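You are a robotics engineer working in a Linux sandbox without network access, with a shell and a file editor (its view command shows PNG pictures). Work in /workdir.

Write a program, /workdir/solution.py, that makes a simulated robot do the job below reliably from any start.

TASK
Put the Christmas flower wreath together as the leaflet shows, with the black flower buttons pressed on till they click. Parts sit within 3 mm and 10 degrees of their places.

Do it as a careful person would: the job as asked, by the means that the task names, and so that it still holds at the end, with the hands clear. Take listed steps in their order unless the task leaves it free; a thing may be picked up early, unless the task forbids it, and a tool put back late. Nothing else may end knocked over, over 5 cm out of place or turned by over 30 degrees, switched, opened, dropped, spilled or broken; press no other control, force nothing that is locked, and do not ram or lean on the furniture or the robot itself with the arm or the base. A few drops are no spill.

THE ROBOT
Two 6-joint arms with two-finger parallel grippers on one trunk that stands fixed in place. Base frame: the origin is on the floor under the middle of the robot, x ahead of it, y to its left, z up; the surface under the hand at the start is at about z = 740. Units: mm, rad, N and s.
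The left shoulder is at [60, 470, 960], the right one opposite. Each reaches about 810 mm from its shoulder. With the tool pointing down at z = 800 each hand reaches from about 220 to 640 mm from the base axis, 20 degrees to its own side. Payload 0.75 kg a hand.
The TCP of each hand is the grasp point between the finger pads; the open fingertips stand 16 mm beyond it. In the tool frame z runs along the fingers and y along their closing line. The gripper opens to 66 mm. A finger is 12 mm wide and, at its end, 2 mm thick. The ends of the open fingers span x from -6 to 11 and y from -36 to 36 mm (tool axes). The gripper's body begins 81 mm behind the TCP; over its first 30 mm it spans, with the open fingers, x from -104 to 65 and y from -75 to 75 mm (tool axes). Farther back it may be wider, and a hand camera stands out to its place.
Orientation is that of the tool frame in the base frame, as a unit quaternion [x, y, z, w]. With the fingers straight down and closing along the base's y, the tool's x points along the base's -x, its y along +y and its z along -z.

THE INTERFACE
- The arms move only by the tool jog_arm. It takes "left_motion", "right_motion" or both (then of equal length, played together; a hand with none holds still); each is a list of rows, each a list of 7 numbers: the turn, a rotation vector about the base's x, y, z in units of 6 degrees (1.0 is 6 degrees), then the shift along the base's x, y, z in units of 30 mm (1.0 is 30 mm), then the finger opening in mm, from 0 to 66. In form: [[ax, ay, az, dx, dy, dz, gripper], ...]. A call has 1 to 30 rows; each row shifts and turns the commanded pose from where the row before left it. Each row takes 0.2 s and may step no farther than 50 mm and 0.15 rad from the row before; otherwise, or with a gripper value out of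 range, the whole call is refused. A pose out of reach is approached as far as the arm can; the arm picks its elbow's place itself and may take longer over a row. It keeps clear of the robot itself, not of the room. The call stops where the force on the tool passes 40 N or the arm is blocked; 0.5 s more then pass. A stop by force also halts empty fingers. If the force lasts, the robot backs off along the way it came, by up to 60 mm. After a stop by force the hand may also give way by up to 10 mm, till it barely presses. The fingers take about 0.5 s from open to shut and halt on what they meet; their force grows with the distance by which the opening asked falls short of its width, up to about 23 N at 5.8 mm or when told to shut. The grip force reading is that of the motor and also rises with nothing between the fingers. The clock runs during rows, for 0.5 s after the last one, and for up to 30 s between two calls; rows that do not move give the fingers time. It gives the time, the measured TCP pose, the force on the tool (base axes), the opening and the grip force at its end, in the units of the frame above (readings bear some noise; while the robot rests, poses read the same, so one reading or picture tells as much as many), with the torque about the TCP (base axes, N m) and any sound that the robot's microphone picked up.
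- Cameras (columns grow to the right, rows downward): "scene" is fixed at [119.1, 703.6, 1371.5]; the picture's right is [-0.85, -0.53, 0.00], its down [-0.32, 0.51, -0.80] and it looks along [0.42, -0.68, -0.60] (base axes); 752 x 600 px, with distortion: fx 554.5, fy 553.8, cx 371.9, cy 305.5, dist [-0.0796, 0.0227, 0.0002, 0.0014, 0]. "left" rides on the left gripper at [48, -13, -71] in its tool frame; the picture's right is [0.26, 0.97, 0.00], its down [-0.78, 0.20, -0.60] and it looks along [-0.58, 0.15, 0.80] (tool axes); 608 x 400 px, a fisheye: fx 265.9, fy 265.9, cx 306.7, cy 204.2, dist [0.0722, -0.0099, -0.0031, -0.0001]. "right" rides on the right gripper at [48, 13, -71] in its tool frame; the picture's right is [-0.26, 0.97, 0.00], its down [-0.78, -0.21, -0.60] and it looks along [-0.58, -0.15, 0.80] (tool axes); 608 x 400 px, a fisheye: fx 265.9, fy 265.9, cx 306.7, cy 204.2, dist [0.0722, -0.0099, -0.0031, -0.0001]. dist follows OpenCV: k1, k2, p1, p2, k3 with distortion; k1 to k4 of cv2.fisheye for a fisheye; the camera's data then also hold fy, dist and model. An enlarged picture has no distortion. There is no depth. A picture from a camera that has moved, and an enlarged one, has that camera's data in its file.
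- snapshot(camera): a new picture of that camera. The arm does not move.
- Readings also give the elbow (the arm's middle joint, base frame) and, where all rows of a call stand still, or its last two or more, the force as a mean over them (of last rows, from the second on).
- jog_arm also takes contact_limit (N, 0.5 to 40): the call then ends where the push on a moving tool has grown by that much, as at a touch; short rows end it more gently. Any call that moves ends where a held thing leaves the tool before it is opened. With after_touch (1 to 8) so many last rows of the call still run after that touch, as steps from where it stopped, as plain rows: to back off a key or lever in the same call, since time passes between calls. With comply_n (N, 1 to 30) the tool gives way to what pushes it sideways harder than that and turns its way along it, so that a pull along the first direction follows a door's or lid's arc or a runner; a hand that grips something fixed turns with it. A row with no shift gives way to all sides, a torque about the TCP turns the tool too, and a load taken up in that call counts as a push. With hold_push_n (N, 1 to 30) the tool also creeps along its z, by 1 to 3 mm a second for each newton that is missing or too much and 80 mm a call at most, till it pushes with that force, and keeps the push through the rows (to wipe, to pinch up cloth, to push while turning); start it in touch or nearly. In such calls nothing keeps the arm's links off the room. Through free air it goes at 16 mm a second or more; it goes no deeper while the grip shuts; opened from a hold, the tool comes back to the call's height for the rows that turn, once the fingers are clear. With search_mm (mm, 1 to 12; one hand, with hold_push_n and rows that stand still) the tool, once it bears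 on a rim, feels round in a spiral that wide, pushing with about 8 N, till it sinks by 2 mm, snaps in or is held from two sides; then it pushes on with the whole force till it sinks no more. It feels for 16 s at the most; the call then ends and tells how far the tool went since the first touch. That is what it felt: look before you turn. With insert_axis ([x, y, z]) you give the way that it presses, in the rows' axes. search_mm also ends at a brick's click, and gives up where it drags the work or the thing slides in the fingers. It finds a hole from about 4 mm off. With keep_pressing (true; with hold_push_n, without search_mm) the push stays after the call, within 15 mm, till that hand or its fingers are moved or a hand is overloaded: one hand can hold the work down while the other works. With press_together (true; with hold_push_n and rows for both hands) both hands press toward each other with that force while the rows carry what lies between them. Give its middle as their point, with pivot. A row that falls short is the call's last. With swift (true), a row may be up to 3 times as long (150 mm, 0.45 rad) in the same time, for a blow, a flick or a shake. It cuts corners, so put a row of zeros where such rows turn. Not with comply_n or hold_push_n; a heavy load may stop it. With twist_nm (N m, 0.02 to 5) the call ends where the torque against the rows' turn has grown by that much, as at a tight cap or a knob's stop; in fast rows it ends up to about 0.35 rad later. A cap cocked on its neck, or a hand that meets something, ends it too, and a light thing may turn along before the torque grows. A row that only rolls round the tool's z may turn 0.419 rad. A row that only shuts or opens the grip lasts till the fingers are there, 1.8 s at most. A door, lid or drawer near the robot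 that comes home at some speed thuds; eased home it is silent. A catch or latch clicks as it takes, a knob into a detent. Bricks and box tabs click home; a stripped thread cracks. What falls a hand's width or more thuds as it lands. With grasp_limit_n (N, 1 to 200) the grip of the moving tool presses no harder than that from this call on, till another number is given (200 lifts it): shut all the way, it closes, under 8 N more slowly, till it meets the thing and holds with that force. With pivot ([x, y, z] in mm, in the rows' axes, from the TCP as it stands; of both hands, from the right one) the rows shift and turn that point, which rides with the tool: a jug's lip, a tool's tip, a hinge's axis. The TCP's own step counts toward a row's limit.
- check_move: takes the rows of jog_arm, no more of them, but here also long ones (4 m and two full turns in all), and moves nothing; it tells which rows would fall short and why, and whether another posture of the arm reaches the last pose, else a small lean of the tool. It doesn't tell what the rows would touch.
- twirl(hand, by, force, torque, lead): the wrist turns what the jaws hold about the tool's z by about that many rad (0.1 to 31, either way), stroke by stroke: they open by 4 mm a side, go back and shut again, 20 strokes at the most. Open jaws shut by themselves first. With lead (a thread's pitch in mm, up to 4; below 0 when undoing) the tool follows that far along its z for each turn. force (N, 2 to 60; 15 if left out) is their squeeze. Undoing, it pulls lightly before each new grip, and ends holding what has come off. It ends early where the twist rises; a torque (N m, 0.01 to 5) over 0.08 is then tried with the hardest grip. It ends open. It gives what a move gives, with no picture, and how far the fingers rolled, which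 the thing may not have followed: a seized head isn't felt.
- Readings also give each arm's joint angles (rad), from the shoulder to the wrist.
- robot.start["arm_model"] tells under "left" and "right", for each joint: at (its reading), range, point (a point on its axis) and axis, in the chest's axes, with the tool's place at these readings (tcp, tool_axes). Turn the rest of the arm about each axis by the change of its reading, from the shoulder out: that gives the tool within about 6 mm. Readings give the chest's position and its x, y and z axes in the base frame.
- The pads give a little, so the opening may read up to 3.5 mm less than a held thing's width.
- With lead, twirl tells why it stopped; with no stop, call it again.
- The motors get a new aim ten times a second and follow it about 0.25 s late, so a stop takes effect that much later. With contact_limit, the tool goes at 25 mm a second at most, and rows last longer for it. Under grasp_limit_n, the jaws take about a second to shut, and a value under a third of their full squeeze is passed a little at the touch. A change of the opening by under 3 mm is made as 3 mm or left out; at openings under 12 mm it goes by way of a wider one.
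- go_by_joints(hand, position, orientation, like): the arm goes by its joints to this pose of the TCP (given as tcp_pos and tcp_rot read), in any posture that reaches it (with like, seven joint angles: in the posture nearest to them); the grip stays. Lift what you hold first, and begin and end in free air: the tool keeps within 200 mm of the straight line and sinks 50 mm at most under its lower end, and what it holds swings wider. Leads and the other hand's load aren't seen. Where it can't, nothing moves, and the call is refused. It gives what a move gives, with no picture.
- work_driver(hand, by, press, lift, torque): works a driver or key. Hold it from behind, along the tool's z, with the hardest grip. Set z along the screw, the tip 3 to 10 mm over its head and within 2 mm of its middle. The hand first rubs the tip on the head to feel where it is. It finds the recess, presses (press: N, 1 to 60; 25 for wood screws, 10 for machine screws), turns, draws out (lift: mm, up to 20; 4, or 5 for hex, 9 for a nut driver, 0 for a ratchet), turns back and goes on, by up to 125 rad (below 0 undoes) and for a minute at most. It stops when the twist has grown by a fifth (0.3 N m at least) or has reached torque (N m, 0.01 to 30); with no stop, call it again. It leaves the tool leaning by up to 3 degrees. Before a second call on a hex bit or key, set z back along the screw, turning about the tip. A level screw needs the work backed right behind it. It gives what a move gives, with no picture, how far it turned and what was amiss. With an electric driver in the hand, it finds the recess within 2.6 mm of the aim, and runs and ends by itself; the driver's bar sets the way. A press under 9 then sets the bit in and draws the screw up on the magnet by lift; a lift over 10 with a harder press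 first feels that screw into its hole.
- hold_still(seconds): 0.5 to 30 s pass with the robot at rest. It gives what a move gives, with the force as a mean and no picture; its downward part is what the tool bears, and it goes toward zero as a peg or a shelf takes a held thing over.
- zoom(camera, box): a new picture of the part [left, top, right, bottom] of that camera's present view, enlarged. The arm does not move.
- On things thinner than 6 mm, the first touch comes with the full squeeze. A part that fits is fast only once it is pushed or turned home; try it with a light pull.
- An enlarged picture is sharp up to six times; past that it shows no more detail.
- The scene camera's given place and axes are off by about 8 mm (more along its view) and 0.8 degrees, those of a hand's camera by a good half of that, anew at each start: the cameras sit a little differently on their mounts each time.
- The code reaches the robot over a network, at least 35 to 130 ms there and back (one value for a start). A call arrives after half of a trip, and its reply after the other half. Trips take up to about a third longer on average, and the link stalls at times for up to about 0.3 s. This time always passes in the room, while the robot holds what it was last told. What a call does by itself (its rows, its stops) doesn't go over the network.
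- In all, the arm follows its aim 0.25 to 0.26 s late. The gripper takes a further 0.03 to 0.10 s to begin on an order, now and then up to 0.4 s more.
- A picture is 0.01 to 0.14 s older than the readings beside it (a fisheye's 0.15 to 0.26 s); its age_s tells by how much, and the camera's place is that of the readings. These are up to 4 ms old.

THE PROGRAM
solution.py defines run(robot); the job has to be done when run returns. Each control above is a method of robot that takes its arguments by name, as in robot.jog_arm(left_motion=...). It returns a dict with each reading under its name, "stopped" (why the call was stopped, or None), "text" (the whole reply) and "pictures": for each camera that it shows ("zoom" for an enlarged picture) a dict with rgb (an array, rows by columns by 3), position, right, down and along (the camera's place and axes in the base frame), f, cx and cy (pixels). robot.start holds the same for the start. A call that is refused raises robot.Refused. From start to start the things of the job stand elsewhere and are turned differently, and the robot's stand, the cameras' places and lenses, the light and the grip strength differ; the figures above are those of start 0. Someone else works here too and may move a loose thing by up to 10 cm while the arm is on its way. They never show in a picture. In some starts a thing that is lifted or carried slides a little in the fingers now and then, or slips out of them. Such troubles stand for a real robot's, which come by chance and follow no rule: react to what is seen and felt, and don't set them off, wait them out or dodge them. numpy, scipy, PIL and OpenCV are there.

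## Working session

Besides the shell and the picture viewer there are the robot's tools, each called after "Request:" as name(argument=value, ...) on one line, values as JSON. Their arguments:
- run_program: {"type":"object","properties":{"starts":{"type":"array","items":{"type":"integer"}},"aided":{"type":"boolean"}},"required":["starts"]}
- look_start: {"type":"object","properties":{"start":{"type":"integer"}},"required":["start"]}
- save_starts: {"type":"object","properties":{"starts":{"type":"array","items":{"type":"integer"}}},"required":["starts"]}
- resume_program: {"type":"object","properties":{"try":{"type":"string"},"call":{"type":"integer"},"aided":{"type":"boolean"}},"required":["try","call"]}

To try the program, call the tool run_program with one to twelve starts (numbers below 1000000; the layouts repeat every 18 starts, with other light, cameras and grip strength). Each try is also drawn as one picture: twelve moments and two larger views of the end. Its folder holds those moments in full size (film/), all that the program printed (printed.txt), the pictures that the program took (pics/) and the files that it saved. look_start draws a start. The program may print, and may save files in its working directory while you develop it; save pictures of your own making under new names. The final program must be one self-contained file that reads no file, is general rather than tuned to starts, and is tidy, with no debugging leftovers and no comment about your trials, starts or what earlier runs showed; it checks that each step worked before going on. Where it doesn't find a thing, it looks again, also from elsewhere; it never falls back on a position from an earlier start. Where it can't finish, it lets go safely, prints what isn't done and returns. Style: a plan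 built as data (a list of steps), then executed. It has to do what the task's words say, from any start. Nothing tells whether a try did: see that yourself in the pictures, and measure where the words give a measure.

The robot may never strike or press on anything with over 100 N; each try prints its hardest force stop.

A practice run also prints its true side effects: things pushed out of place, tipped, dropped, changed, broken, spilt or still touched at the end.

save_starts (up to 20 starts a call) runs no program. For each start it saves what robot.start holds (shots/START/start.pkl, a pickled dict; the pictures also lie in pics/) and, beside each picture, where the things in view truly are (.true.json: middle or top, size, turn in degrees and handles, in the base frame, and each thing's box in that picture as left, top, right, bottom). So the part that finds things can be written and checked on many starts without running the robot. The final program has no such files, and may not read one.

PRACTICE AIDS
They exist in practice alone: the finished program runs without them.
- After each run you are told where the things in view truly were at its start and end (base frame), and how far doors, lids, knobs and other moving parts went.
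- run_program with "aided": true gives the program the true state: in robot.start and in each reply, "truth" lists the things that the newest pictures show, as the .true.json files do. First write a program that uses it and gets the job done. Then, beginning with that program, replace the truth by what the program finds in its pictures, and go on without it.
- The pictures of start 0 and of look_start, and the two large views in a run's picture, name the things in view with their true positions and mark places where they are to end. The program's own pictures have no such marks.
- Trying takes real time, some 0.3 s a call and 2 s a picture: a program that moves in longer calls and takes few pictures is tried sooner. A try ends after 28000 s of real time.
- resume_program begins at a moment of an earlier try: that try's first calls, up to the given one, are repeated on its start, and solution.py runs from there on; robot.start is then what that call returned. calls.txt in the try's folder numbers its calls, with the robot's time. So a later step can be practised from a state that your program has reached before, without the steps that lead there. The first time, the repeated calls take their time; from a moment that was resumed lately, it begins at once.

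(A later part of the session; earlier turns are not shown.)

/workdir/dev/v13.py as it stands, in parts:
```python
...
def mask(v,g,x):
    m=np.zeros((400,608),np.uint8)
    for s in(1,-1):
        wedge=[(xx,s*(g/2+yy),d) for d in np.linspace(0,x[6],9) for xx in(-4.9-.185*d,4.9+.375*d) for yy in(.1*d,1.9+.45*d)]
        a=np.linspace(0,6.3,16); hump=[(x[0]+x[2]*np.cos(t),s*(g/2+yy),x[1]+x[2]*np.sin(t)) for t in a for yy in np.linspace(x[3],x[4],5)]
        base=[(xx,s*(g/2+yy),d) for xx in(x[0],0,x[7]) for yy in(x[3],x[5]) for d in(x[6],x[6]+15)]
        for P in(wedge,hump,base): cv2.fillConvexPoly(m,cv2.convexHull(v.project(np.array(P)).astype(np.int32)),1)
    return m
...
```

View /workdir/pics/a.png

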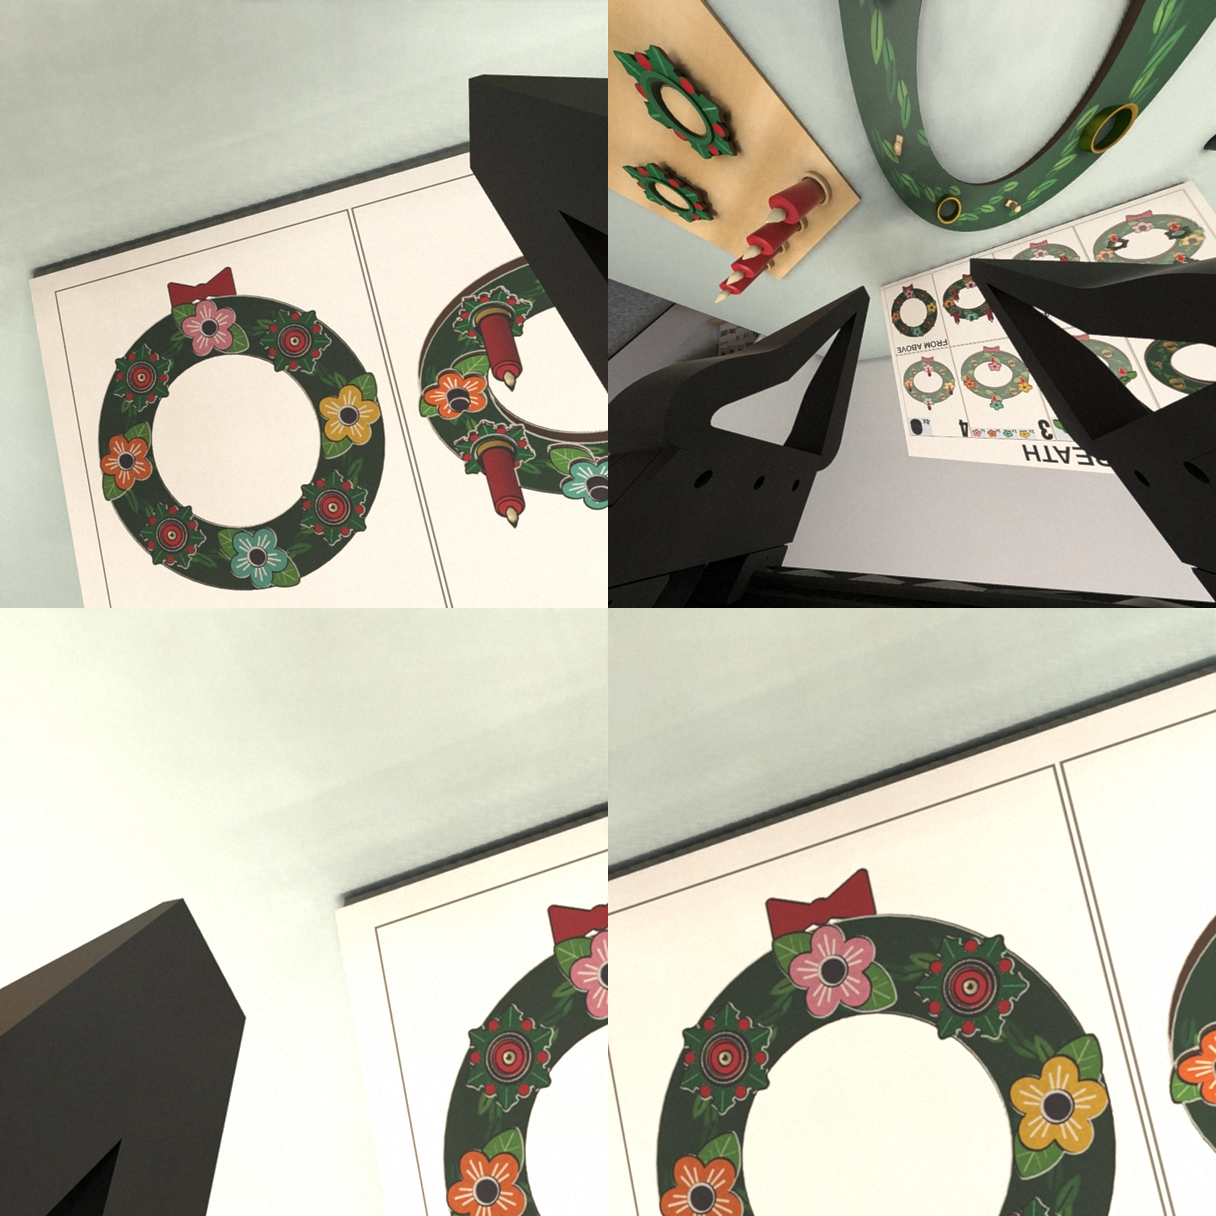

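```bash
cd /workdir; python3 - <<'E'
import sys,pickle,cv2,numpy as np
sys.path.insert(0,'dev'); import plt
log=[e for e in pickle.load(open('runs/004_start0/log.pkl','rb')) if e[0]=='pic']
im=log[41][3]['rgb'][:,:,::-1]
# pink, orange, teal, yellow ; ccw seen from above
src=np.float32([[208.5,327.5],[126,461],[257.5,557.5],[348,415]])
k=4; c=560
dst=np.float32([[c+97.5*k*np.cos(a),c-97.5*k*np.sin(a)] for a in np.radians([0,90,180,270])])
H=cv2.getPerspectiveTransform(src,dst)
o=cv2.warpPerspective(im,H,(2*c,2*c),flags=cv2.INTER_CUBIC)
cv2.imwrite('pics/a.png',o)
f=o.astype(np.float32)
for a in (0,90,180,270):
    p=np.array([c+97.5*k*np.cos(np.radians(a)),c-97.5*k*np.sin(np.radians(a))])
    t=np.radians(np.arange(360)); v=0
    for r in (17,18,19):
        v=v+cv2.remap(f,np.float32(p[0]+r*k*np.cos(t))[None],np.float32(p[1]-r*k*np.sin(t))[None],1)[0].sum(1)
    z=(v*np.exp(5j*t)).sum(); y=np.degrees(np.angle(z))/5
    print('flower',a,round(y,1),'rel',round((y-a+36)%72-36,1))
for a in (45,135,225,315):
    p=np.array([c+97.5*k*np.cos(np.radians(a)),c-97.5*k*np.sin(np.radians(a))])
    t=np.radians(np.arange(360)); v=0
    for r in (19,20,21,22):
        s=cv2.remap(f,np.float32(p[0]+r*k*np.cos(t))[None],np.float32(p[1]-r*k*np.sin(t))[None],1)[0]; v=v+s[:,2]-s[:,1]
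    z=(v*np.exp(6j*t)).sum(); y=np.degrees(np.angle(z))/6+30
    print('collar spike',a,round(y,1),'rel',round((y-a+30)%60-30,1))
E
```

```text
flower 0 0.2 rel 0.2
flower 90 18.1 rel 0.1
flower 180 -36.0 rel 0.0
flower 270 -18.1 rel -0.1
collar spike 45 45.0 rel -0.0
collar spike 135 15.0 rel -0.0
collar spike 225 44.9 rel -0.1
collar spike 315 14.9 rel -0.1
```

View /workdir/pics/a.png

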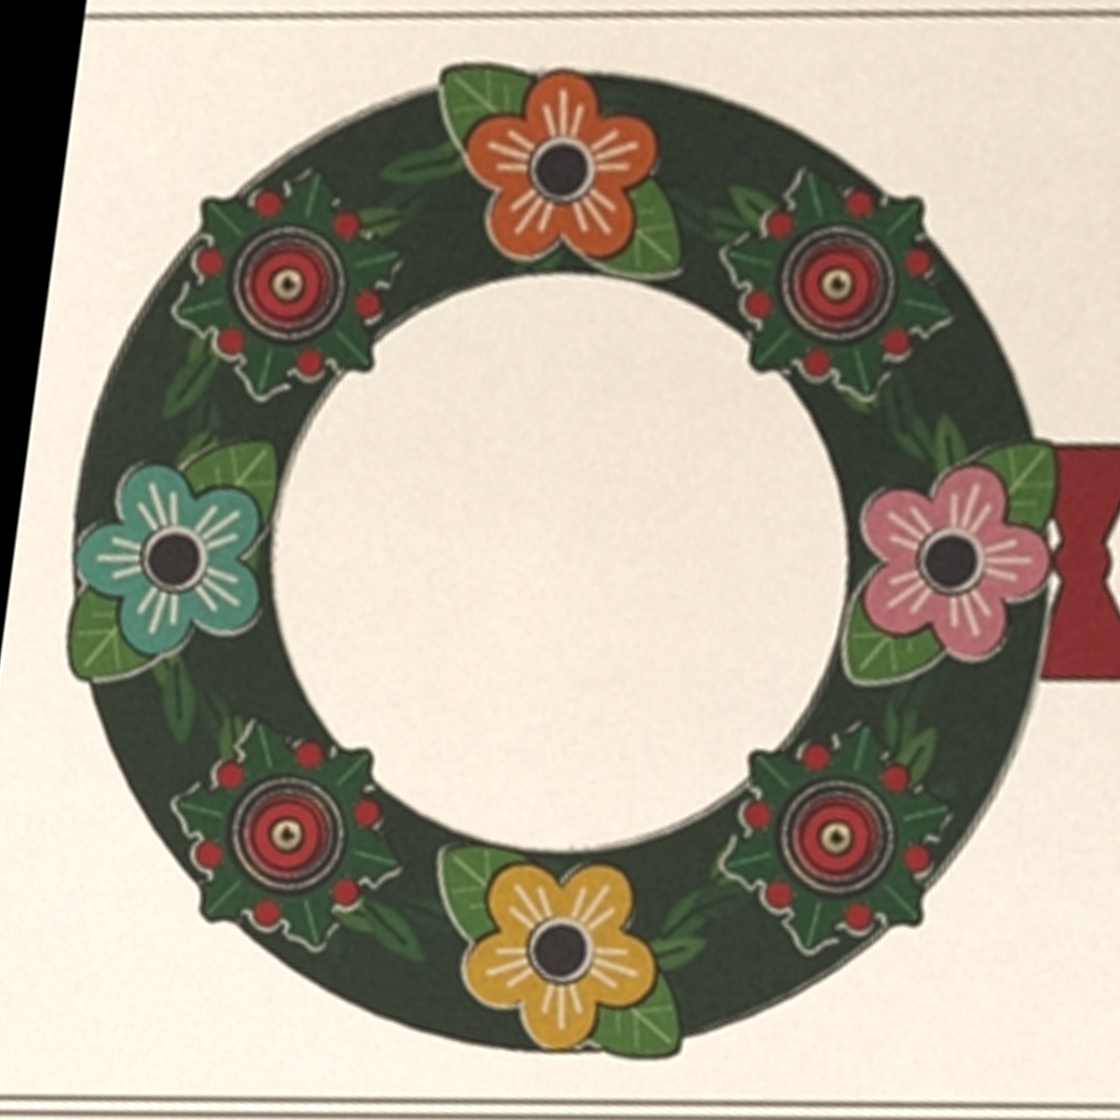

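```bash
cd /workdir; cat > src/10_head.py <<'E'
"""Puts the Christmas flower wreath together.

Everything is measured with the hand cameras, by fitting edge models of the ring and the parts.
The ring is slid and turned on the table so that each peg or cup comes within reach of the arm
that has its part. Units are mm and rad. A hand's frame lies between its fingertips, with z up
along the fingers, y along their closing line and x away from the camera.
"""
import copy
from dataclasses import dataclass
from typing import Callable

import cv2
import numpy as np
from numpy import pi, radians
from numpy.linalg import norm
from scipy import ndimage
from scipy.spatial.transform import Rotation

TABLE = 740.0
UP = np.array([0.0, 0.0, 1.0])


class Trouble(Exception):
    """A step did not go as meant."""


# ---------------------------------------------------------------- poses

def rot(vector):
    return cv2.Rodrigues(np.array(vector, float))[0]


def rotvec(matrix):
    return Rotation.from_matrix(matrix).as_rotvec()


def frame(axes, origin):
    T = np.eye(4)
    T[:3, :3], T[:3, 3] = axes, origin
    return T


def pose(x=0.0, y=0.0, z=0.0, yaw=0.0, pitch=0.0):
    return frame(rot(UP * yaw) @ rot([0, pitch, 0]), (x, y, z))


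def inv(T):
    return frame(T[:3, :3].T, -T[:3, :3].T @ T[:3, 3])


def apply(T, points):
    return np.asarray(points) @ T[:3, :3].T + T[:3, 3]


def raised(T, height):
    return pose(z=height) @ T


def offset(T, origin):
    """Shift and turn, in base axes, that lead from the pose origin to T."""
    return np.r_[T[:3, 3] - origin[:3, 3], rotvec(T[:3, :3] @ origin[:3, :3].T)]


def moved(T, step):
    return frame(rot(step[3:]) @ T[:3, :3], T[:3, 3] + step[:3])


def lean(T):
    """The level rotation vector that takes the vertical to the z axis of T."""
    axis = np.cross(UP, T[:3, 2])
    return axis * np.arctan2(norm(axis), T[2, 2]) / (norm(axis) + 1e-12)


def heading(T):
    upright = rot(-lean(T)) @ T[:3, :3]
    return np.arctan2(upright[1, 0], upright[0, 0])


def wrap(angle, period=2 * pi):
    return (angle + period / 2) % period - period / 2


def unit(angle):
    return np.stack([np.cos(angle), np.sin(angle)], -1)


def apart(A, B):
    """Distance of two poses, seen from above."""
    return norm(A[:2, 3] - B[:2, 3])

E
cat > src/20_shapes.py <<'E'

# ---------------------------------------------------------------- edge models
# A model maps the camera's place, in the thing's frame, to rows of visible edge points:
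# point, tangent, outward normal, colour step from outside to inside (zero: any), weight.

ANY = np.zeros(3)
BRIGHT = np.ones(3) / 3 ** 0.5
GREEN = np.array([-1, 1, 0]) / 2 ** 0.5
RED = -GREEN


def edges(points, tangent, normal, shade, weight=1.0):
    columns = [np.broadcast_to(c, (len(points), 3)) for c in (points, tangent, normal, shade)]
    return np.column_stack(columns + [np.broadcast_to(weight, len(points))])


def line(a, b, normal, shade, count, weight=1.0):
    along = np.subtract(b, a)
    points = a + (np.arange(count)[:, None] + 0.5) / count * along
    return edges(points, along / norm(along), normal, shade, weight)


def circle(radius, count, centre=(0, 0)):
    """A flat curve, as rows of x, y and normal; a negative radius makes a hole."""
    u = unit((np.arange(count) + 0.5) * 2 * pi / count)
    return np.c_[centre + abs(radius) * u, np.sign(radius) * u]


def polyline(corners, count):
    corners = np.array(corners, float)
    steps = np.diff(corners, axis=0)
    length = np.r_[0, np.cumsum(norm(steps, axis=1))]
    s = (np.arange(count) + 0.5) * length[-1] / count
    t = steps[np.searchsorted(length, s) - 1]
    return np.c_[np.interp(s, length, corners[:, 0]), np.interp(s, length, corners[:, 1]),
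                 t[:, ::-1] * [1, -1] / norm(t, axis=1)[:, None]]


def stroke(a, b, width, count):
    middle = polyline([a, b], count)
    return np.vstack([np.c_[middle[:, :2] + s * middle[:, 2:] * width / 2, s * middle[:, 2:]]
                      for s in (1, -1)])


def repeated(times, *curves, mirror=True):
    c = np.vstack(curves)
    if mirror:
        c = np.r_[c, c * [1, -1, 1, -1]]
    turns = [rot(UP * 2 * pi * i / times)[:2, :2].T for i in range(times)]
    return np.vstack([np.c_[c[:, :2] @ R, c[:, 2:] @ R] for R in turns])


def rim(curve, z, shade, weight=1.0):
    zero = np.zeros(len(curve))
    return edges(np.c_[curve[:, :2], zero + z], np.c_[-curve[:, 3], curve[:, 2], zero],
                 np.c_[curve[:, 2:], zero], shade, weight)


def facing(curve, eye):
    """Cosine between the wall under a curve and the line of sight."""
    to_eye = eye[:2] - curve[:, :2]
    return (to_eye * curve[:, 2:]).sum(1) / np.sqrt((to_eye ** 2).sum(1) + eye[2] ** 2)


def plate(curve, bottom, top, eye, shade=BRIGHT):
    f = facing(curve, eye)
    return np.r_[rim(curve, top, np.where(f[:, None] > 0.05, shade, ANY),
                     np.where(abs(f - 0.03) < 0.06, 0.3, 1.0)),
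                 rim(curve, bottom, ANY, (f > 0.2) * 0.3)]


def flanks(centre, radius, bottom, top, eye, shade, count, weight=1.0):
    """The two outlines of an upright cylinder."""
    to_eye = eye[:2] - centre
    half = np.arccos(min(radius / (norm(to_eye) + 1e-9), 1))
    weight *= norm(to_eye) > radius + 0.12 * eye[2]
    return np.vstack([line(np.r_[centre + radius * u, bottom], np.r_[centre + radius * u, top],
                           np.r_[u, 0], shade, count, weight)
                      for u in unit(np.arctan2(to_eye[1], to_eye[0]) + np.array([half, -half]))])


def behind(rows, eye, posts):
    """The rows that the upright cylinders (x, y, radius, top) do not hide."""
    for x, y, radius, top in posts:
        ray, start = eye - rows[:, :3], rows[:, :2] - (x, y)
        end = (top - rows[:, 2]) / ray[:, 2]
        nearest = -(start * ray[:, :2]).sum(1) / ((ray[:, :2] ** 2).sum(1) + 1e-9)
        t = np.clip(nearest, 0, np.maximum(end, 0))
        rows = rows[(end < 1e-3) | (norm(start + t[:, None] * ray[:, :2], axis=1) > radius)]
    return rows


def lathe(profile):
    u = unit(np.arange(48) * pi / 24)
    return np.vstack([np.c_[r * u, np.full(48, z)] for r, z in profile])


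def silhouette(body, eye, shade, count):
    """The outline of a convex body, given as points."""
    middle = body.mean(0)
    ahead = (middle - eye) / norm(middle - eye)
    right = np.cross(ahead, [0.6, 0.8, 0])
    rays = body - eye
    uv = rays @ np.c_[right, np.cross(ahead, right)] / (rays @ ahead)[:, None]
    hull = cv2.convexHull(np.float32(uv * 1e3), returnPoints=False).ravel()
    hull = np.r_[hull, hull[0]]
    length = np.r_[0, np.cumsum(norm(np.diff(uv[hull], axis=0), axis=1))]
    s = (np.arange(count) + 0.5) * length[-1] / count
    points = np.stack([np.interp(s, length, c) for c in body[hull].T], 1)
    tangent = np.diff(body[hull], axis=0)[np.searchsorted(length, s) - 1]
    normal = np.cross(tangent, points - eye)
    normal *= (np.sign((normal * (points - middle)).sum(1)) / norm(normal, axis=1))[:, None]
    return edges(points, tangent / norm(tangent, axis=1)[:, None], normal, shade)


LEAF_OUTLINE = repeated(2, polyline(
    [(38.5, 0), (37.4, 2.44), (35, 5.15), (31.2, 8.37), (27.1, 10.76), (23, 12.39), (18.4, 13),
     (14.7, 12.66), (10.5, 11.23), (8, 9.6)], 24))
LEAF_VEINS = np.r_[
    repeated(2, *[stroke((x + 1.5, 1.6), (x + 6, 6.5), 0.55, 3) for x in (12, 18, 24)]),
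    repeated(2, stroke((13, 0), (35, 0), 0.85, 10), mirror=False)]
LEAF_SLOT = repeated(2, polyline([(0, 3.38), (6.4, 3.38)], 5), polyline([(6.95, 2.9), (6.95, 0)], 3))

PETAL = np.linspace(0, 1.52, 20)
FLOWER_OUTLINE = repeated(5, polyline((14.6, 0) + unit(PETAL) * (10.4, 9.5), 11))
FLOWER_STROKES = np.r_[
    repeated(5, stroke(9.3 * unit(radians(16)), 15.5 * unit(radians(16)), 1.36, 3)),
    repeated(5, stroke((9.3, 0), (19, 0), 1.36, 5), [(8.3, 0, -1, 0), (19.8, 0, 1, 0)], mirror=False)]

BERRY = 20.62 * unit(pi / 6)
COLLAR_OUTLINE = repeated(
    6, polyline([(29.5, 0), (28.7, 1.82), (26.3, 3.44), (24.3, 6.81)], 7),
    polyline([(24.1, 6.81), (21.9, 5.4)], 2),
    polyline(BERRY + 3.87 * unit(radians(np.linspace(-40, 30, 6))), 3))
COLLAR_BERRIES = repeated(6, circle(3.21, 14, BERRY), mirror=False)
COLLAR_VEINS = repeated(6, stroke((19, 0), (28, 0), 0.7, 5), mirror=False)

BUTTON_BODY = lathe([(8.46, 0), (8.46, 9.64), (7.64, 12.34), (4.36, 14.45), (0.3, 15)])
CANDLE_RADIUS, CANDLE_TOP = 10.5, 74.0


def leaf_edges(eye):
    blade = np.r_[plate(LEAF_OUTLINE, 0, 4.5, eye), rim(LEAF_VEINS, 4.5, BRIGHT, 0.6)]
    return np.r_[behind(blade, eye, [(0, 0, 11, 8)]), rim(LEAF_SLOT, 8, BRIGHT),
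                 rim(circle(10.5, 40), 8, ANY, 0.5)]


def flower_edges(eye):
    return np.r_[plate(FLOWER_OUTLINE, 3.5, 8, eye), rim(FLOWER_STROKES, 8, BRIGHT, 0.7),
                 rim(circle(-4.15, 20), 8, ANY)]


def collar_edges(eye):
    holly = np.r_[plate(COLLAR_OUTLINE, 2, 6.5, eye, GREEN), rim(COLLAR_BERRIES, 6.5, RED),
                  rim(COLLAR_VEINS, 6.5, BRIGHT, 0.7)]
    hub = np.r_[circle(17.3, 48), circle(-14.8, 48)]
    return np.r_[behind(holly, eye, [(0, 0, 17.8, 10)]),
                 rim(hub, 10, BRIGHT, (facing(hub, eye) > 0.08) * 0.5)]


def button_edges(eye):
    return silhouette(BUTTON_BODY, eye, -BRIGHT, 60)


def candle_edges(eye):
    end = circle(CANDLE_RADIUS, 48)
    near = facing(end, eye) > 0.03
    return np.r_[flanks(np.zeros(2), CANDLE_RADIUS, 1, CANDLE_TOP - 2, eye, RED, 36),
                 rim(end[near], 0, RED), rim(end, CANDLE_TOP, np.where(near[:, None], BRIGHT, RED))]


RING_TOP, RING_OUTER, RING_INNER, RING_MIDDLE = TABLE + 12, 122.4, 72.3, 97.5
PEGS = RING_MIDDLE * unit(radians([0, 90, 180, 270]))
CUPS = RING_MIDDLE * unit(radians([45, 135, 225, 315]))
PEG_HEIGHT, CUP_HEIGHT = 24.4, 16.0


def band_edges(eye):
    curve = np.r_[circle(RING_OUTER, 240), circle(-RING_INNER, 150)]
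    f = facing(curve, eye)
    return np.r_[rim(curve, 0, np.where(f[:, None] > 0, GREEN, -BRIGHT), abs(f - 0.04) > 0.06),
                 rim(curve, TABLE - RING_TOP, -BRIGHT, (f > 0.1) * 0.3)]


def cup_edges(eye):
    rows = []
    for cup in CUPS:
        bore = circle(-11, 32, cup)
        rows += [rim(circle(13.3, 40, cup), CUP_HEIGHT, BRIGHT),
                 rim(bore, CUP_HEIGHT - 1, BRIGHT, (facing(bore, eye) > -0.5) * 0.5)]
    return np.vstack(rows)


def peg_edges(peg, eye):
    tip = circle(2.95, 12, peg)
    return np.r_[flanks(peg, 2.95, 9, PEG_HEIGHT - 4, eye, RED, 6),
                 rim(tip, PEG_HEIGHT - 2, BRIGHT, facing(tip, eye) > -0.45)]


def finger_point(gap, side, far, outer, height):
    """A point on one of the four long edges of a finger."""
    x = 4.9 + 0.375 * height if far else -4.9 - 0.185 * height
    y = gap / 2 + (1.9 + 0.45 * height if outer else 0.103 * height - 0.17)
    return np.array([x, side * y, height])


def finger_edges(gap, eye):
    rows = []
    for side in (1, -1):
        def at(far, outer, height):
            return finger_point(gap, side, far, outer, height)
        inside_seen = float(gap / 2 - side * eye[1] > 4)
        rows += [line(at(0, 1, 1), at(0, 1, 22), (-1, side, -0.5), -BRIGHT, 20),
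                 line(at(1, 0, 1), at(1, 0, 55), (1, 0, 0), -BRIGHT, 30, inside_seen),
                 line(at(0, 0, 0) + (1, 0, 0), at(1, 0, 0) - (1, 0, 0), -UP, -BRIGHT, 12, inside_seen),
                 line(at(0, 0, 0), at(0, 1, 0), -UP, -BRIGHT, 2, 0.5)]
    return np.vstack(rows)


def finger_bodies(gap):
    """Convex pieces of the fingers, as points: the wedge, its knuckle and its base."""
    bodies = []
    for side in (1, -1):
        bodies.append([finger_point(gap, side, far, outer, h)
                       for far in (0, 1) for outer in (0, 1) for h in np.linspace(0, 70, 15)])
        across = side * (gap / 2 + np.linspace(6.9, 27, 4))
        bodies.append([(x, y, z) for x, z in circle(10.4, 16, (-12.7, 65.4))[:, :2] for y in across])
        bodies.append([(x, y * 1.04, z) for x in (-12.7, 0, 26.6) for y in across for z in (70, 85)])
    return [np.array(body) for body in bodies]

E
cat > src/30_vision.py <<'E'

# ---------------------------------------------------------------- pictures and fitting

def sample(image, uv):
    return cv2.remap(image, np.ascontiguousarray(uv, np.float32), None, cv2.INTER_LINEAR,
                     borderMode=cv2.BORDER_REPLICATE)


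class View:
    """A picture with its camera's pose T and a mask of the pixels that show the room."""

    def __init__(self, picture, T):
        self.rgb = np.asarray(picture["rgb"])
        self.f, self.centre = picture["f"], np.array([picture["cx"], picture["cy"]])
        self.fisheye = np.array(picture["dist"]) if picture.get("model") == "fisheye" else None
        self.T = T
        self.mask = np.ones(self.rgb.shape[:2], np.uint8)
        if self.fisheye is not None:
            rows, columns = np.indices(self.mask.shape)
            self.mask[np.hypot(columns - self.centre[0], rows - self.centre[1]) > 300] = 0
        self.slopes = {}

    def project(self, points):
        c = (points - self.T[:3, 3]) @ self.T[:3, :3]
        if self.fisheye is None:
            return self.centre + self.f * c[..., :2] / np.maximum(c[..., 2:], 0.5)
        r = np.hypot(c[..., 0], c[..., 1]) + 1e-9
        angle = np.arctan2(r, c[..., 2])
        bent = angle * np.polyval(np.r_[self.fisheye[::-1], 1], np.minimum(angle, 1.4) ** 2)
        return self.centre + c[..., :2] * (self.f * bent / r)[..., None]

    def shows(self, uv):
        height, width = self.mask.shape
        u, v = np.round(uv[..., 0]).astype(int), np.round(uv[..., 1]).astype(int)
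        inside = (u > 2) & (u < width - 3) & (v > 2) & (v < height - 3)
        return inside & (self.mask[v * inside, u * inside] > 0)

    def without(self, bodies, T):
        """The same view with convex bodies at the pose T masked out."""
        view = copy.copy(self)
        view.mask = self.mask.copy()
        for body in bodies:
            hull = cv2.convexHull(np.int32(self.project(apply(T, body))))
            cv2.fillConvexPoly(view.mask, hull, 0)
            cv2.polylines(view.mask, [hull], True, 0, 7)
        return view

    def gradient(self, blur):
        if blur not in self.slopes:
            image = cv2.GaussianBlur(np.float32(self.rgb), (0, 0), blur)
            self.slopes[blur] = [cv2.Sobel(image, -1, dx, 1 - dx, scale=blur * 0.31) for dx in (1, 0)]
        return self.slopes[blur]

    def from_above(self, points):
        """Colours and visibility of a grid of points."""
        uv = self.project(points)
        return np.float32(sample(self.rgb, uv)), self.shows(uv)

    def colour(self, points):
        colours, seen = self.from_above(points[None])
        return np.median(colours[seen], 0) if seen.sum() > 2 else np.full(3, np.nan)


def grid(centre, half, z, step):
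    ticks = np.arange(-half, half + step / 2, step)
    x, y = np.meshgrid(centre[0] + ticks, centre[1] + ticks)
    return np.dstack([x, y, np.full_like(x, z)])


def match(view, model, T, slack):
    """Seeks each model edge along its normal, about slack mm to either side.

    Gives for each point: where it is, the offset found and its change with the point's place
    (both in units of the slack), the confidence in that edge, and the model's weight.
    """
    rows = model(apply(inv(T), view.T[:3, 3]))
    rows = rows[(rows[:, 12] > 0) & view.shows(view.project(apply(T, rows[:, :3])))]
    if len(rows) < 3:
        return np.zeros((0, 9))
    points, shade = apply(T, rows[:, :3]), rows[:, 9:12]
    uv = view.project(points)
    change = np.stack([(view.project(points + 0.05 * e) - uv) / 0.05 for e in np.eye(3)], 2)
    tangent, outward = (np.einsum("nij,nj->ni", change, rows[:, k:k + 3] @ T[:3, :3].T) for k in (3, 6))
    tangent /= norm(tangent, axis=1)[:, None] + 1e-9
    normal = tangent[:, ::-1] * [1, -1]
    normal *= np.sign((outward * normal).sum(1))[:, None]

    width = max(slack * view.f / np.median(norm(points - view.T[:3, 3], axis=1)), 1.0)
    blur = 0.8 if width < 2.5 and view.f < 500 else 1.5 if width < 8 else 3.0
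    reach = np.ceil(4.4 * width / blur) + 1
    steps = np.arange(-reach, reach + 1) * blur / 2
    probes = uv[:, None] + normal[:, None] * steps[:, None]
    gx, gy = (sample(g, probes) for g in view.gradient(blur))

    def contrast(direction):
        g = gx * direction[:, None, :1] + gy * direction[:, None, 1:]
        return np.where(shade.any(1)[:, None], -(g * shade[:, None]).sum(2), norm(g, axis=2))

    across = contrast(normal)
    strength = np.maximum(across - 1.2 * abs(contrast(tangent)), 0)[:, 1:-1]
    strength *= (across[:, 1:-1] >= across[:, :-2]) & (across[:, 1:-1] > across[:, 2:])
    strength *= view.shows(probes[:, 1:-1])
    best = (strength / (strength + 15) * np.exp(-0.3 * (steps[1:-1] / width) ** 2)).argmax(1)
    each = np.arange(len(rows))
    a, b, c = (across[each, best + k] for k in range(3))
    found = steps[best + 1] + blur / 2 * np.clip((a - c) / 2 / np.minimum(a - 2 * b + c, -1e-6), -0.5, 0.5)
    confidence = strength[each, best] ** 2 / (strength[each, best] ** 2 + 8 ** 2)
    return np.c_[points, found / width, np.einsum("ni,nij->nj", normal, change) / width,
                 confidence, rows[:, 12]]


@dataclass
class Fit:
    T: np.ndarray
    quality: float = 0.0    # share of the visible model edges that were found
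    support: float = 0.0    # their number
    doubt: tuple = (np.inf,) * 6


COARSE, FINE = (4, 3, 2, 1.2, 1.2, 0.7, 0.4, 0.3), (1.2, 0.7, 0.4, 0.3, 0.3)


def fit(model, guess, views, slacks, prior):
    """Fits a model's pose; prior holds how far each shift and turn may be off the guess."""
    T, stiffness = guess, np.diag(1 / np.square(prior, dtype=float))
    for slack in slacks:
        m = np.vstack([match(view, model, T, slack) for view in views])
        if not len(m):
            return Fit(T)
        J = np.c_[m[:, 4:7], np.cross(m[:, :3] - T[:3, 3], m[:, 4:7])]
        error, trust = m[:, 3], m[:, 7] * m[:, 8]
        pull, step = stiffness @ offset(T, guess), np.zeros(6)
        for scale in (1.5, 1, 0.7, 0.5, 0.5):
            weight = trust / (1 + ((error - J @ step) / scale) ** 2) ** 2
            information = J.T @ (J * weight[:, None]) + stiffness
            step = np.linalg.solve(information, J.T @ (weight * error) - pull)
        T = moved(T, step)
    support = trust[abs(error - J @ step) < 1].sum()
    return Fit(T, support / m[:, 8].sum(), support, np.sqrt(np.diag(np.linalg.inv(information))))

E
cat > src/50_arm.py <<'E'

# ---------------------------------------------------------------- the arms

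TIPS = frame(np.diag([-1.0, 1.0, -1.0]), (4.5, 0, 16))      # the hand's frame in the tool's
WRIST = np.array([4.5, 0, 216.0])                           # the wrist's middle in the hand's frame
FINE_REACH, FULL_REACH, ROLL_LIMIT = 576.0, 588.0, radians(155)
OPEN, SHUT = 66.0, 0.0


class Level:
    """Learns, over the postures of an arm, how far the hand's read tilt and height are off."""

    def __init__(self):
        self.postures, self.errors, self.noise = np.zeros((0, 12)), np.zeros((0, 3)), np.zeros(0)
        self.weights = self.errors

    @staticmethod
    def posture(T):
        return np.r_[T[:3, 3] / 250, T[:3, :2].ravel() / 3, T[:3, 2] / 0.7]

    def likeness(self, postures):
        distance = ((postures[:, None] - self.postures) ** 2).sum(2)
        return 0.06 ** 2 + 0.015 ** 2 * np.exp(-distance / 2) + 0.004 ** 2 * np.exp(-distance * 8)

    def learn(self, T, error, noise):
        self.postures = np.r_[self.postures[-199:], [self.posture(T)]]
        self.errors, self.noise = np.r_[self.errors[-199:], [error]], np.r_[self.noise[-199:], noise]
        self.weights = np.linalg.solve(self.likeness(self.postures) + np.diag(self.noise ** 2), self.errors)

    def error(self, T):
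        return self.likeness(self.posture(T)[None])[0] @ self.weights


class Arm:
    """One arm with its camera. Poses are those of the hand's frame, with the level set right."""

    JOINTS = [0, 1, 3, 4, 5, 6]

    def __init__(self, robot, side):
        self.robot, self.side = robot, side
        start = robot.start
        model = start["arm_model"][side]
        chest = frame(np.transpose(start["chest axes"]), start["chest position"])
        axes = np.array(model["axis"])[self.JOINTS] @ chest[:3, :3].T
        self.axes = axes / norm(axes, axis=1)[:, None]
        self.pivots = apply(chest, np.array(model["point"])[self.JOINTS])
        self.zero = np.array(model["at"])[self.JOINTS]
        tool = frame(Rotation.from_matrix(np.transpose(model["tool_axes"])).as_matrix(), model["tcp"])
        self.home = chest @ tool @ TIPS
        self.shoulder = np.r_[self.pivots[0, :2], self.pivots[1, 2]]
        self.level = Level()
        self.take(start)
        self.aim, self.aim_known = self.reading, False
        self.sides, self.drift = np.zeros(6), np.zeros(6)
        self.opening = self.gap
        self.lens = self.mount = None

    def take(self, reply):
        self.reply = reply
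        turn = Rotation.from_quat(reply[self.side + "_tcp_rot"]).as_matrix()
        self.reading = frame(turn, reply[self.side + "_tcp_pos"]) @ TIPS
        self.joints = self.solve(self.reading, np.array(reply[self.side + "_joint angles"])[self.JOINTS])
        self.gap = reply[self.side + "_finger_gap"]

    # Kinematics

    def forward(self, joints):
        """The hand's pose and its change with each joint."""
        T, axes, pivots = np.eye(4), [], []
        for axis, pivot, angle in zip(self.axes, self.pivots, joints - self.zero):
            axes.append(T[:3, :3] @ axis)
            pivots.append(apply(T, pivot))
            R = rot(axis * angle)
            T = T @ frame(R, pivot - R @ pivot)
        T = T @ self.home
        return T, np.c_[np.cross(axes, T[:3, 3] - pivots), axes].T

    def solve(self, goal, joints):
        for _ in range(30):
            T, J = self.forward(joints)
            step = np.linalg.lstsq(J, offset(goal, T), rcond=1e-7)[0]
            joints = joints + step / max(1, abs(step).max() / 0.3)
            if abs(step).max() < 1e-4:
                break
        return joints

    def bearing(self, place):
        return np.arctan2(place[..., 1] - self.shoulder[1], place[..., 0] - self.shoulder[0])

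    def roll(self, T):
        return wrap(heading(T) - self.bearing(T[:3, 3]))

    def stretch(self, T):
        return norm(apply(self.as_read(T), WRIST) - self.shoulder)

    def reaches(self, T, limit=FULL_REACH):
        return 230 < self.stretch(T) < limit and abs(self.roll(T)) < ROLL_LIMIT

    def correction(self, reading):
        tilt_x, tilt_y, height = self.level.error(reading)
        return np.r_[UP * height, rot(UP * self.bearing(reading[:3, 3])) @ (tilt_x, tilt_y, 0)]

    def as_read(self, T):
        return moved(T, -self.correction(moved(T, -self.correction(T))))

    @property
    def pose(self):
        return moved(self.reading, self.correction(self.reading))

    # Moving

    def sweep(self, start, goal, pace):
        """Poses from start to goal, in steps of pace mm, swinging about the shoulder."""
        def polar(T):
            return np.r_[norm(T[:2, 3] - self.shoulder[:2]), self.bearing(T[:3, 3]), T[2, 3],
                         self.roll(T), lean(T)]
        a, b = polar(start), polar(goal)
        turn = norm(np.r_[b[1] - a[1] + b[3] - a[3], b[4:] - a[4:]])
        count = int(max(norm(goal[:3, 3] - start[:3, 3]) / pace, turn / min(0.12, pace / 100))) + 1
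        return [frame(rot(p[4:]) @ rot(UP * (p[1] + p[3])), np.r_[self.shoulder[:2] + p[0] * unit(p[1]), p[2]])
                for p in np.linspace(a, b, count + 1)[1:]]

    def lead(self, joints):
        """How far each joint's aim has to lie beyond the joint, against its sag and friction."""
        sag = np.array([-1, max(-15.5 - 24 * joints[1], -29), -6, 0, 0, 0])
        friction = np.array([2.8, 14.7 + 9.5 * joints[1], 6.5, 2.7, 3.3, 3])
        return (sag + self.sides * friction) / 1000 + self.drift

    def jog(self, aims, rest=0, **options):
        """Sends aims, then rest still rows. Tells whether they all ran."""
        rows = []
        for aim in aims:
            step = offset(aim @ inv(TIPS), self.aim @ inv(TIPS))
            parts = int(max(norm(step[:3]) / 48, norm(step[3:]) / 0.145)) + 1
            rows += [np.r_[step[3:] / radians(6), step[:3] / 30] / parts] * parts
            self.aim = aim
        rows = [[*map(float, row), float(self.opening)] for row in rows + [np.zeros(6)] * rest]
        for first in range(0, len(rows), 30):
            self.take(self.robot.jog_arm(**{self.side + "_motion": rows[first:first + 30]}, **options))
            if self.reply["stopped"] or any("out of reach" in key for key in self.reply):
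                self.lose_aim()
                return False
        return True

    def lose_aim(self):
        self.sides, self.aim_known = np.zeros(6), False
        self.aim = self.forward(self.joints + self.lead(self.joints))[0]

    def regain_aim(self):
        """In free air: gives the arm an absolute aim, where a stop has shifted the old one."""
        if self.aim_known:
            return
        self.sides, self.drift = np.zeros(6), np.zeros(6)
        aim = self.forward(self.joints + self.lead(self.joints))[0]
        tool = aim @ inv(TIPS)
        try:
            self.take(self.robot.go_by_joints(
                hand=self.side, position=tool[:3, 3].tolist(), like=list(self.reply[self.side + "_joint angles"]),
                orientation=Rotation.from_matrix(tool[:3, :3]).as_quat().tolist()))
            self.aim, self.aim_known = aim, not self.reply["stopped"]
        except self.robot.Refused:
            self.lose_aim()

    def follow(self, path, free=True):
        """Drives the joints along a path; in free air, learns from where they come to rest."""
        aims, first, last = [], self.joints, self.joints
        for joints in path:
            self.sides = np.where(abs(joints - last) > 1e-4, np.sign(joints - last), self.sides)
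            if not aims:
                aims.append(self.forward(first + self.lead(first))[0])
            aims.append(self.forward(joints + self.lead(joints))[0])
            last = joints
        done = self.jog(aims, rest=1)
        if done and free:
            driven = (last - first) * self.sides > 5e-4
            self.drift += 0.5 * driven * np.clip(last - self.joints, -0.012, 0.012)
        return done

    def move(self, *goals, pace=25, free=True):
        path, start = [self.joints], self.reading
        for goal in map(self.as_read, goals):
            for T in self.sweep(start, goal, pace):
                path.append(self.solve(T, path[-1]))
            start = goal
        return self.follow(path[1:], free)

    def settle(self, goal, tolerance, point=(0, 0, 0)):
        """Brings a point of the hand to its place; small errors are left to the lighter joints."""
        at = pose(*point)
        for _ in range(8):
            error = offset(self.as_read(goal) @ at, self.reading @ at)
            rough = abs(error[2]) > 0.6 + tolerance or norm(error[3:5]) > 0.016 or norm(error[:2]) > 2.5
            if rough:
                self.move(goal, pace=5)
            elif norm(error[:2]) > tolerance or abs(error[5]) > 0.012:
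                J = self.forward(self.joints)[1]
                J[:3] += np.cross(J[3:].T, self.reading[:3, :3] @ point).T
                light, weight = [0, 3, 4, 5], np.array([1, 1, 0, 25, 25, 60])
                step = np.zeros(6)
                step[light] = np.linalg.lstsq(J[:, light] * weight[:, None], error * weight, rcond=None)[0]
                self.follow([self.joints + step * (abs(step) > [2e-4, 1, 1, 4e-4, 4e-4, 3e-3])])
            else:
                return

    def grip(self, opening):
        self.opening = opening
        self.jog([], rest=3)

    # Looking

    def look(self, at=None, radius=None):
        """A new picture: the whole view, or that around a point enlarged."""
        if at is None:
            self.take(self.robot.snapshot(camera=self.side))
            picture = self.reply["pictures"][self.side]
        else:
            self.lens.T = self.pose @ self.mount
            half = np.clip(self.lens.f * radius / norm(at - self.lens.T[:3, 3]), 35, 170)
            size = np.array(self.lens.mask.shape[::-1])
            middle = np.clip(self.lens.project(np.asarray(at)), half, size - half)
            self.take(self.robot.zoom(camera=self.side, box=np.r_[middle - half, middle + half].tolist()))
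            picture = self.reply["pictures"]["zoom"]
        axes = Rotation.from_matrix(np.c_[picture["right"], picture["down"], picture["along"]])
        self.stated_mount = inv(self.reading) @ frame(axes.as_matrix(), picture["position"])
        if self.lens is None:
            self.lens, self.mount = View(picture, None), self.stated_mount
            return View(picture, self.mount)
        return View(picture, self.pose @ self.mount).without(finger_bodies(self.gap), self.pose)

    def calibrate(self):
        """Finds where the camera sits on the hand, from the open fingers in its picture."""
        self.grip(OPEN)
        self.lens = None
        view, gap = self.look(), self.gap
        fits = [fit(lambda eye: finger_edges(gap, eye), pose(x, y), [view], (4, 3, 2) + FINE,
                    (8, 8, 8, 0.008, 0.008, 0.008)) for x in (-6, 0, 6) for y in (-4, 4)]
        best = max(fits, key=lambda f: f.quality)
        self.mount = inv(best.T) @ self.mount
        return best.quality

    def learn_level(self, found, height, views=()):
        """Learns from a thing that lies level at a known height; gives its pose anew."""
        before, tilt = self.pose, -lean(found.T)
        level = moved(before, np.r_[0, 0, 0, tilt]) @ inv(before) @ found.T
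        error = self.level.error(self.reading) + np.r_[
            (rot(-UP * self.bearing(before[:3, 3])) @ tilt)[:2], height - level[2, 3]]
        self.level.learn(self.reading, error, 0.002 + max(found.doubt[3:5]))
        change = self.pose @ inv(before)
        for view in views:
            view.T = change @ view.T
        return change @ found.T

    def vantage(self, place, distance):
        """A hand pose from which the camera looks at a place as steeply as the arm allows."""
        yaw = self.bearing(place)
        for slant in radians(np.arange(0, 60, 5)):
            T = pose(yaw=yaw, pitch=radians(17) - slant)
            eye = place + distance * np.r_[-np.sin(slant) * unit(yaw), np.cos(slant)]
            T[:3, 3] = eye - T[:3, :3] @ (-43.5, 0, 87)
            if self.stretch(T) < FINE_REACH:
                return T
        return None

E
cat > dev/tail.py <<'E'


# ================= development only
import pickle, time, traceback
class Recorder:
    def __init__(s, robot):
        s.r=robot; s.start=robot.start; s.Refused=robot.Refused; s.log=[]; s.n=0
        s.first=s.strip(robot.start)
    def strip(s, reply):
        r=dict(reply)
        if r.get('pictures'): r['pictures']={k:{a:b for a,b in p.items() if a!='rgb'} for k,p in r['pictures'].items()}
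        return r
    def __getattr__(s, name):
        def call(**k):
            s.n+=1
            try: reply=getattr(s.r,name)(**k)
            except s.Refused as e:
                s.log.append((name,k,str(e))); note('REFUSED',name,e); raise
            s.log.append((name,k,s.strip(reply))); s.t=reply.get('time_s',0)
            if reply.get('stopped') or any('out of reach' in a for a in reply): note('STOP',name,reply['stopped'],[a for a in reply if 'reach' in a])
            return reply
        return call
REC=None; NOTES=[]
def note(*a):
    s=' '.join(np.array2string(x,precision=2,suppress_small=True,max_line_width=200) if isinstance(x,np.ndarray) else '%.2f'%x if isinstance(x,float) else str(x) for x in a)
    s='[%d %.0f] '%(REC.n,REC.__dict__.get('t',0))+s if REC else s
    NOTES.append(s)
    if ECHO: print(s)
ECHO=False
def ps(T): return np.r_[T[:3,3],np.degrees(np.r_[lean(T)[:2],heading(T)])]
_run=run
def run(robot):
    global REC
    REC=Recorder(robot); t0=time.process_time()
    try: _run(REC)
    except Exception:
        note(traceback.format_exc()); print(traceback.format_exc()[-600:])
    finally:
        note('cpu',time.process_time()-t0)
        if not ECHO:
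            pickle.dump((REC.first,REC.log),open('log.pkl','wb')); open('notes.txt','w').write('\n'.join(NOTES)+'\n')
E
cat > dev/x1.py <<'E'
def run(robot):
    arms={s:Arm(robot,s) for s in('left','right')}
    park=lambda a:pose(300,a.shoulder[1],985)
    for a in arms.values():
        a.regain_aim(); a.move(park(a)); note('calib',a.calibrate(),a.mount[:3,3])
    for side,pts in(('left',[(430,330),(400,480),(580,330),(560,130),(460,20),(330,150),(330,0)]),('right',[(430,-320),(560,-230),(460,0),(340,-130),(330,20)])):
        a=arms[side]
        for p in pts:
            T=a.vantage(np.r_[p,TABLE],340)
            a.move(T); note('view',side,p,ps(T),offset(a.pose,T)[:3],a.drift*1e3); a.look()
        T=pose(*(a.shoulder[:2]+480*unit(a.bearing(np.array([430.,0])))),900,a.bearing(np.array([430.,0])))
        a.move(T)
        for dz in(0,-12,-6,-3):
            T=raised(T,dz); n=robot.n; a.move(T,pace=5); e0=offset(a.pose,T); a.settle(T,0.25); e=offset(a.pose,T)
            note('settle',robot.n-n,e0[:3],e[:3],e[3:]*1e3,a.drift*1e3)
        a.look()
        a.move(raised(T,100),park(a))
E
cat > dev/build.sh <<'E'
#!/bin/bash
# build.sh [experiment]  -> solution.py with dev tail ; build.sh final -> clean
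cd /workdir
if [ "$1" = final ]; then cat src/*.py | grep -v '#DEV' > solution.py; else cat src/*.py ${1:+dev/$1.py} dev/tail.py > solution.py; fi
python3 -m py_compile solution.py && wc -l solution.py
E
chmod +x dev/build.sh; dev/build.sh x1; python3 - <<'E'
import pickle,numpy as np,time
import solution as S
st=pickle.load(open('shots/3/start.pkl','rb'))
class R: start=st
a=S.Arm(R,'left'); print(a.shoulder,a.joints,a.pose.round(2), st['chest position'],st['chest axes'])
T,J=a.forward(a.joints); print(S.apply(T,S.WRIST),a.stretch(T)); print(st['arm_model']['left']['point'],st['arm_model']['left']['range'])
for p in [(430,330),(400,480),(580,330),(560,130),(460,20),(330,150),(330,0)]:
    T=a.vantage(np.r_[p,740.],340); t=time.time(); q=a.joints
    for X in a.sweep(a.pose,T,25): q=a.solve(X,q)
    print(p,S.ps(T).round(1),q.round(2),round(time.time()-t,3))
E
df -h /workdir | tail -1
```

```text
781 solution.py
[ 59.812 470.124 960.   ] [8.94945128e-01 2.41057250e-01 1.32951413e+00 5.27426083e-04
 1.58432125e+00 8.93699887e-01] [[ 1.00000e+00  0.00000e+00  1.00000e-02  3.22270e+02]
 [ 0.00000e+00  1.00000e+00 -1.00000e-02  1.37360e+02]
 [-1.00000e-02  1.00000e-02  1.00000e+00  1.02154e+03]
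 [ 0.00000e+00  0.00000e+00  0.00000e+00  1.00000e+00]] [-0.0, 0.1, 960.0] [[1.0, 0.0004, 0.0], [-0.0004, 1.0, 0.0], [0.0, 0.0, 1.0]]
[ 328.49993489  135.20008182 1237.48360067] 511.2380912659697
[[60.0, 470.0, -48.0], [60.0, 470.0, 0.0], [60.0, 470.0, 0.0], [140.8, 369.2, 277.2], [265.9, 213.1, 277.3], [328.4, 135.1, 277.3], [327.6, 136.1, 172.5]] [[-3.05433, 3.05433], [-1.81514, 1.22173], [0.0, 0.0], [0.03491, 3.10669], [-3.05433, 3.05433], [-1.8326, 2.19911], [-3.05433, 3.05433]]
(430, 330) [445.1 324.3 984.1   6.   15.9 -20.7] [ 0.36  0.43  1.2  -0.    1.81 -0.  ] 0.007
(400, 480) [ 4.162e+02  4.805e+02  9.841e+02 -5.000e-01  1.700e+01  1.700e+00] [-0.03  0.24  1.5  -0.    1.7  -0.  ] 0.01
(580, 330) [ 5.341e+02  3.424e+02  9.799e+02  5.000e-01  1.900e+00 -1.510e+01] [ 0.26  0.53  1.02 -0.    1.63 -0.  ] 0.008
(560, 130) [486.8 179.8 968.   -4.5  -6.6 -34.2] [ 0.6   0.48  1.15 -0.    1.38 -0.  ] 0.006
(460, 20) [414.6  71.  974.9  -2.2  -2.  -48.4] [ 0.84  0.65  0.83 -0.    1.61 -0.  ] 0.006
(330, 150) [340.4 137.6 984.1  13.   11.  -49.8] [ 0.87  0.53  1.04 -0.    1.87 -0.  ] 0.006
(330, 0) [306.3  41.2 979.9   1.7   1.  -60.1] [ 1.05  0.55  0.99 -0.    1.64 -0.  ] 0.006
/dev/vda        252G  2.1G   80G   3% /
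```

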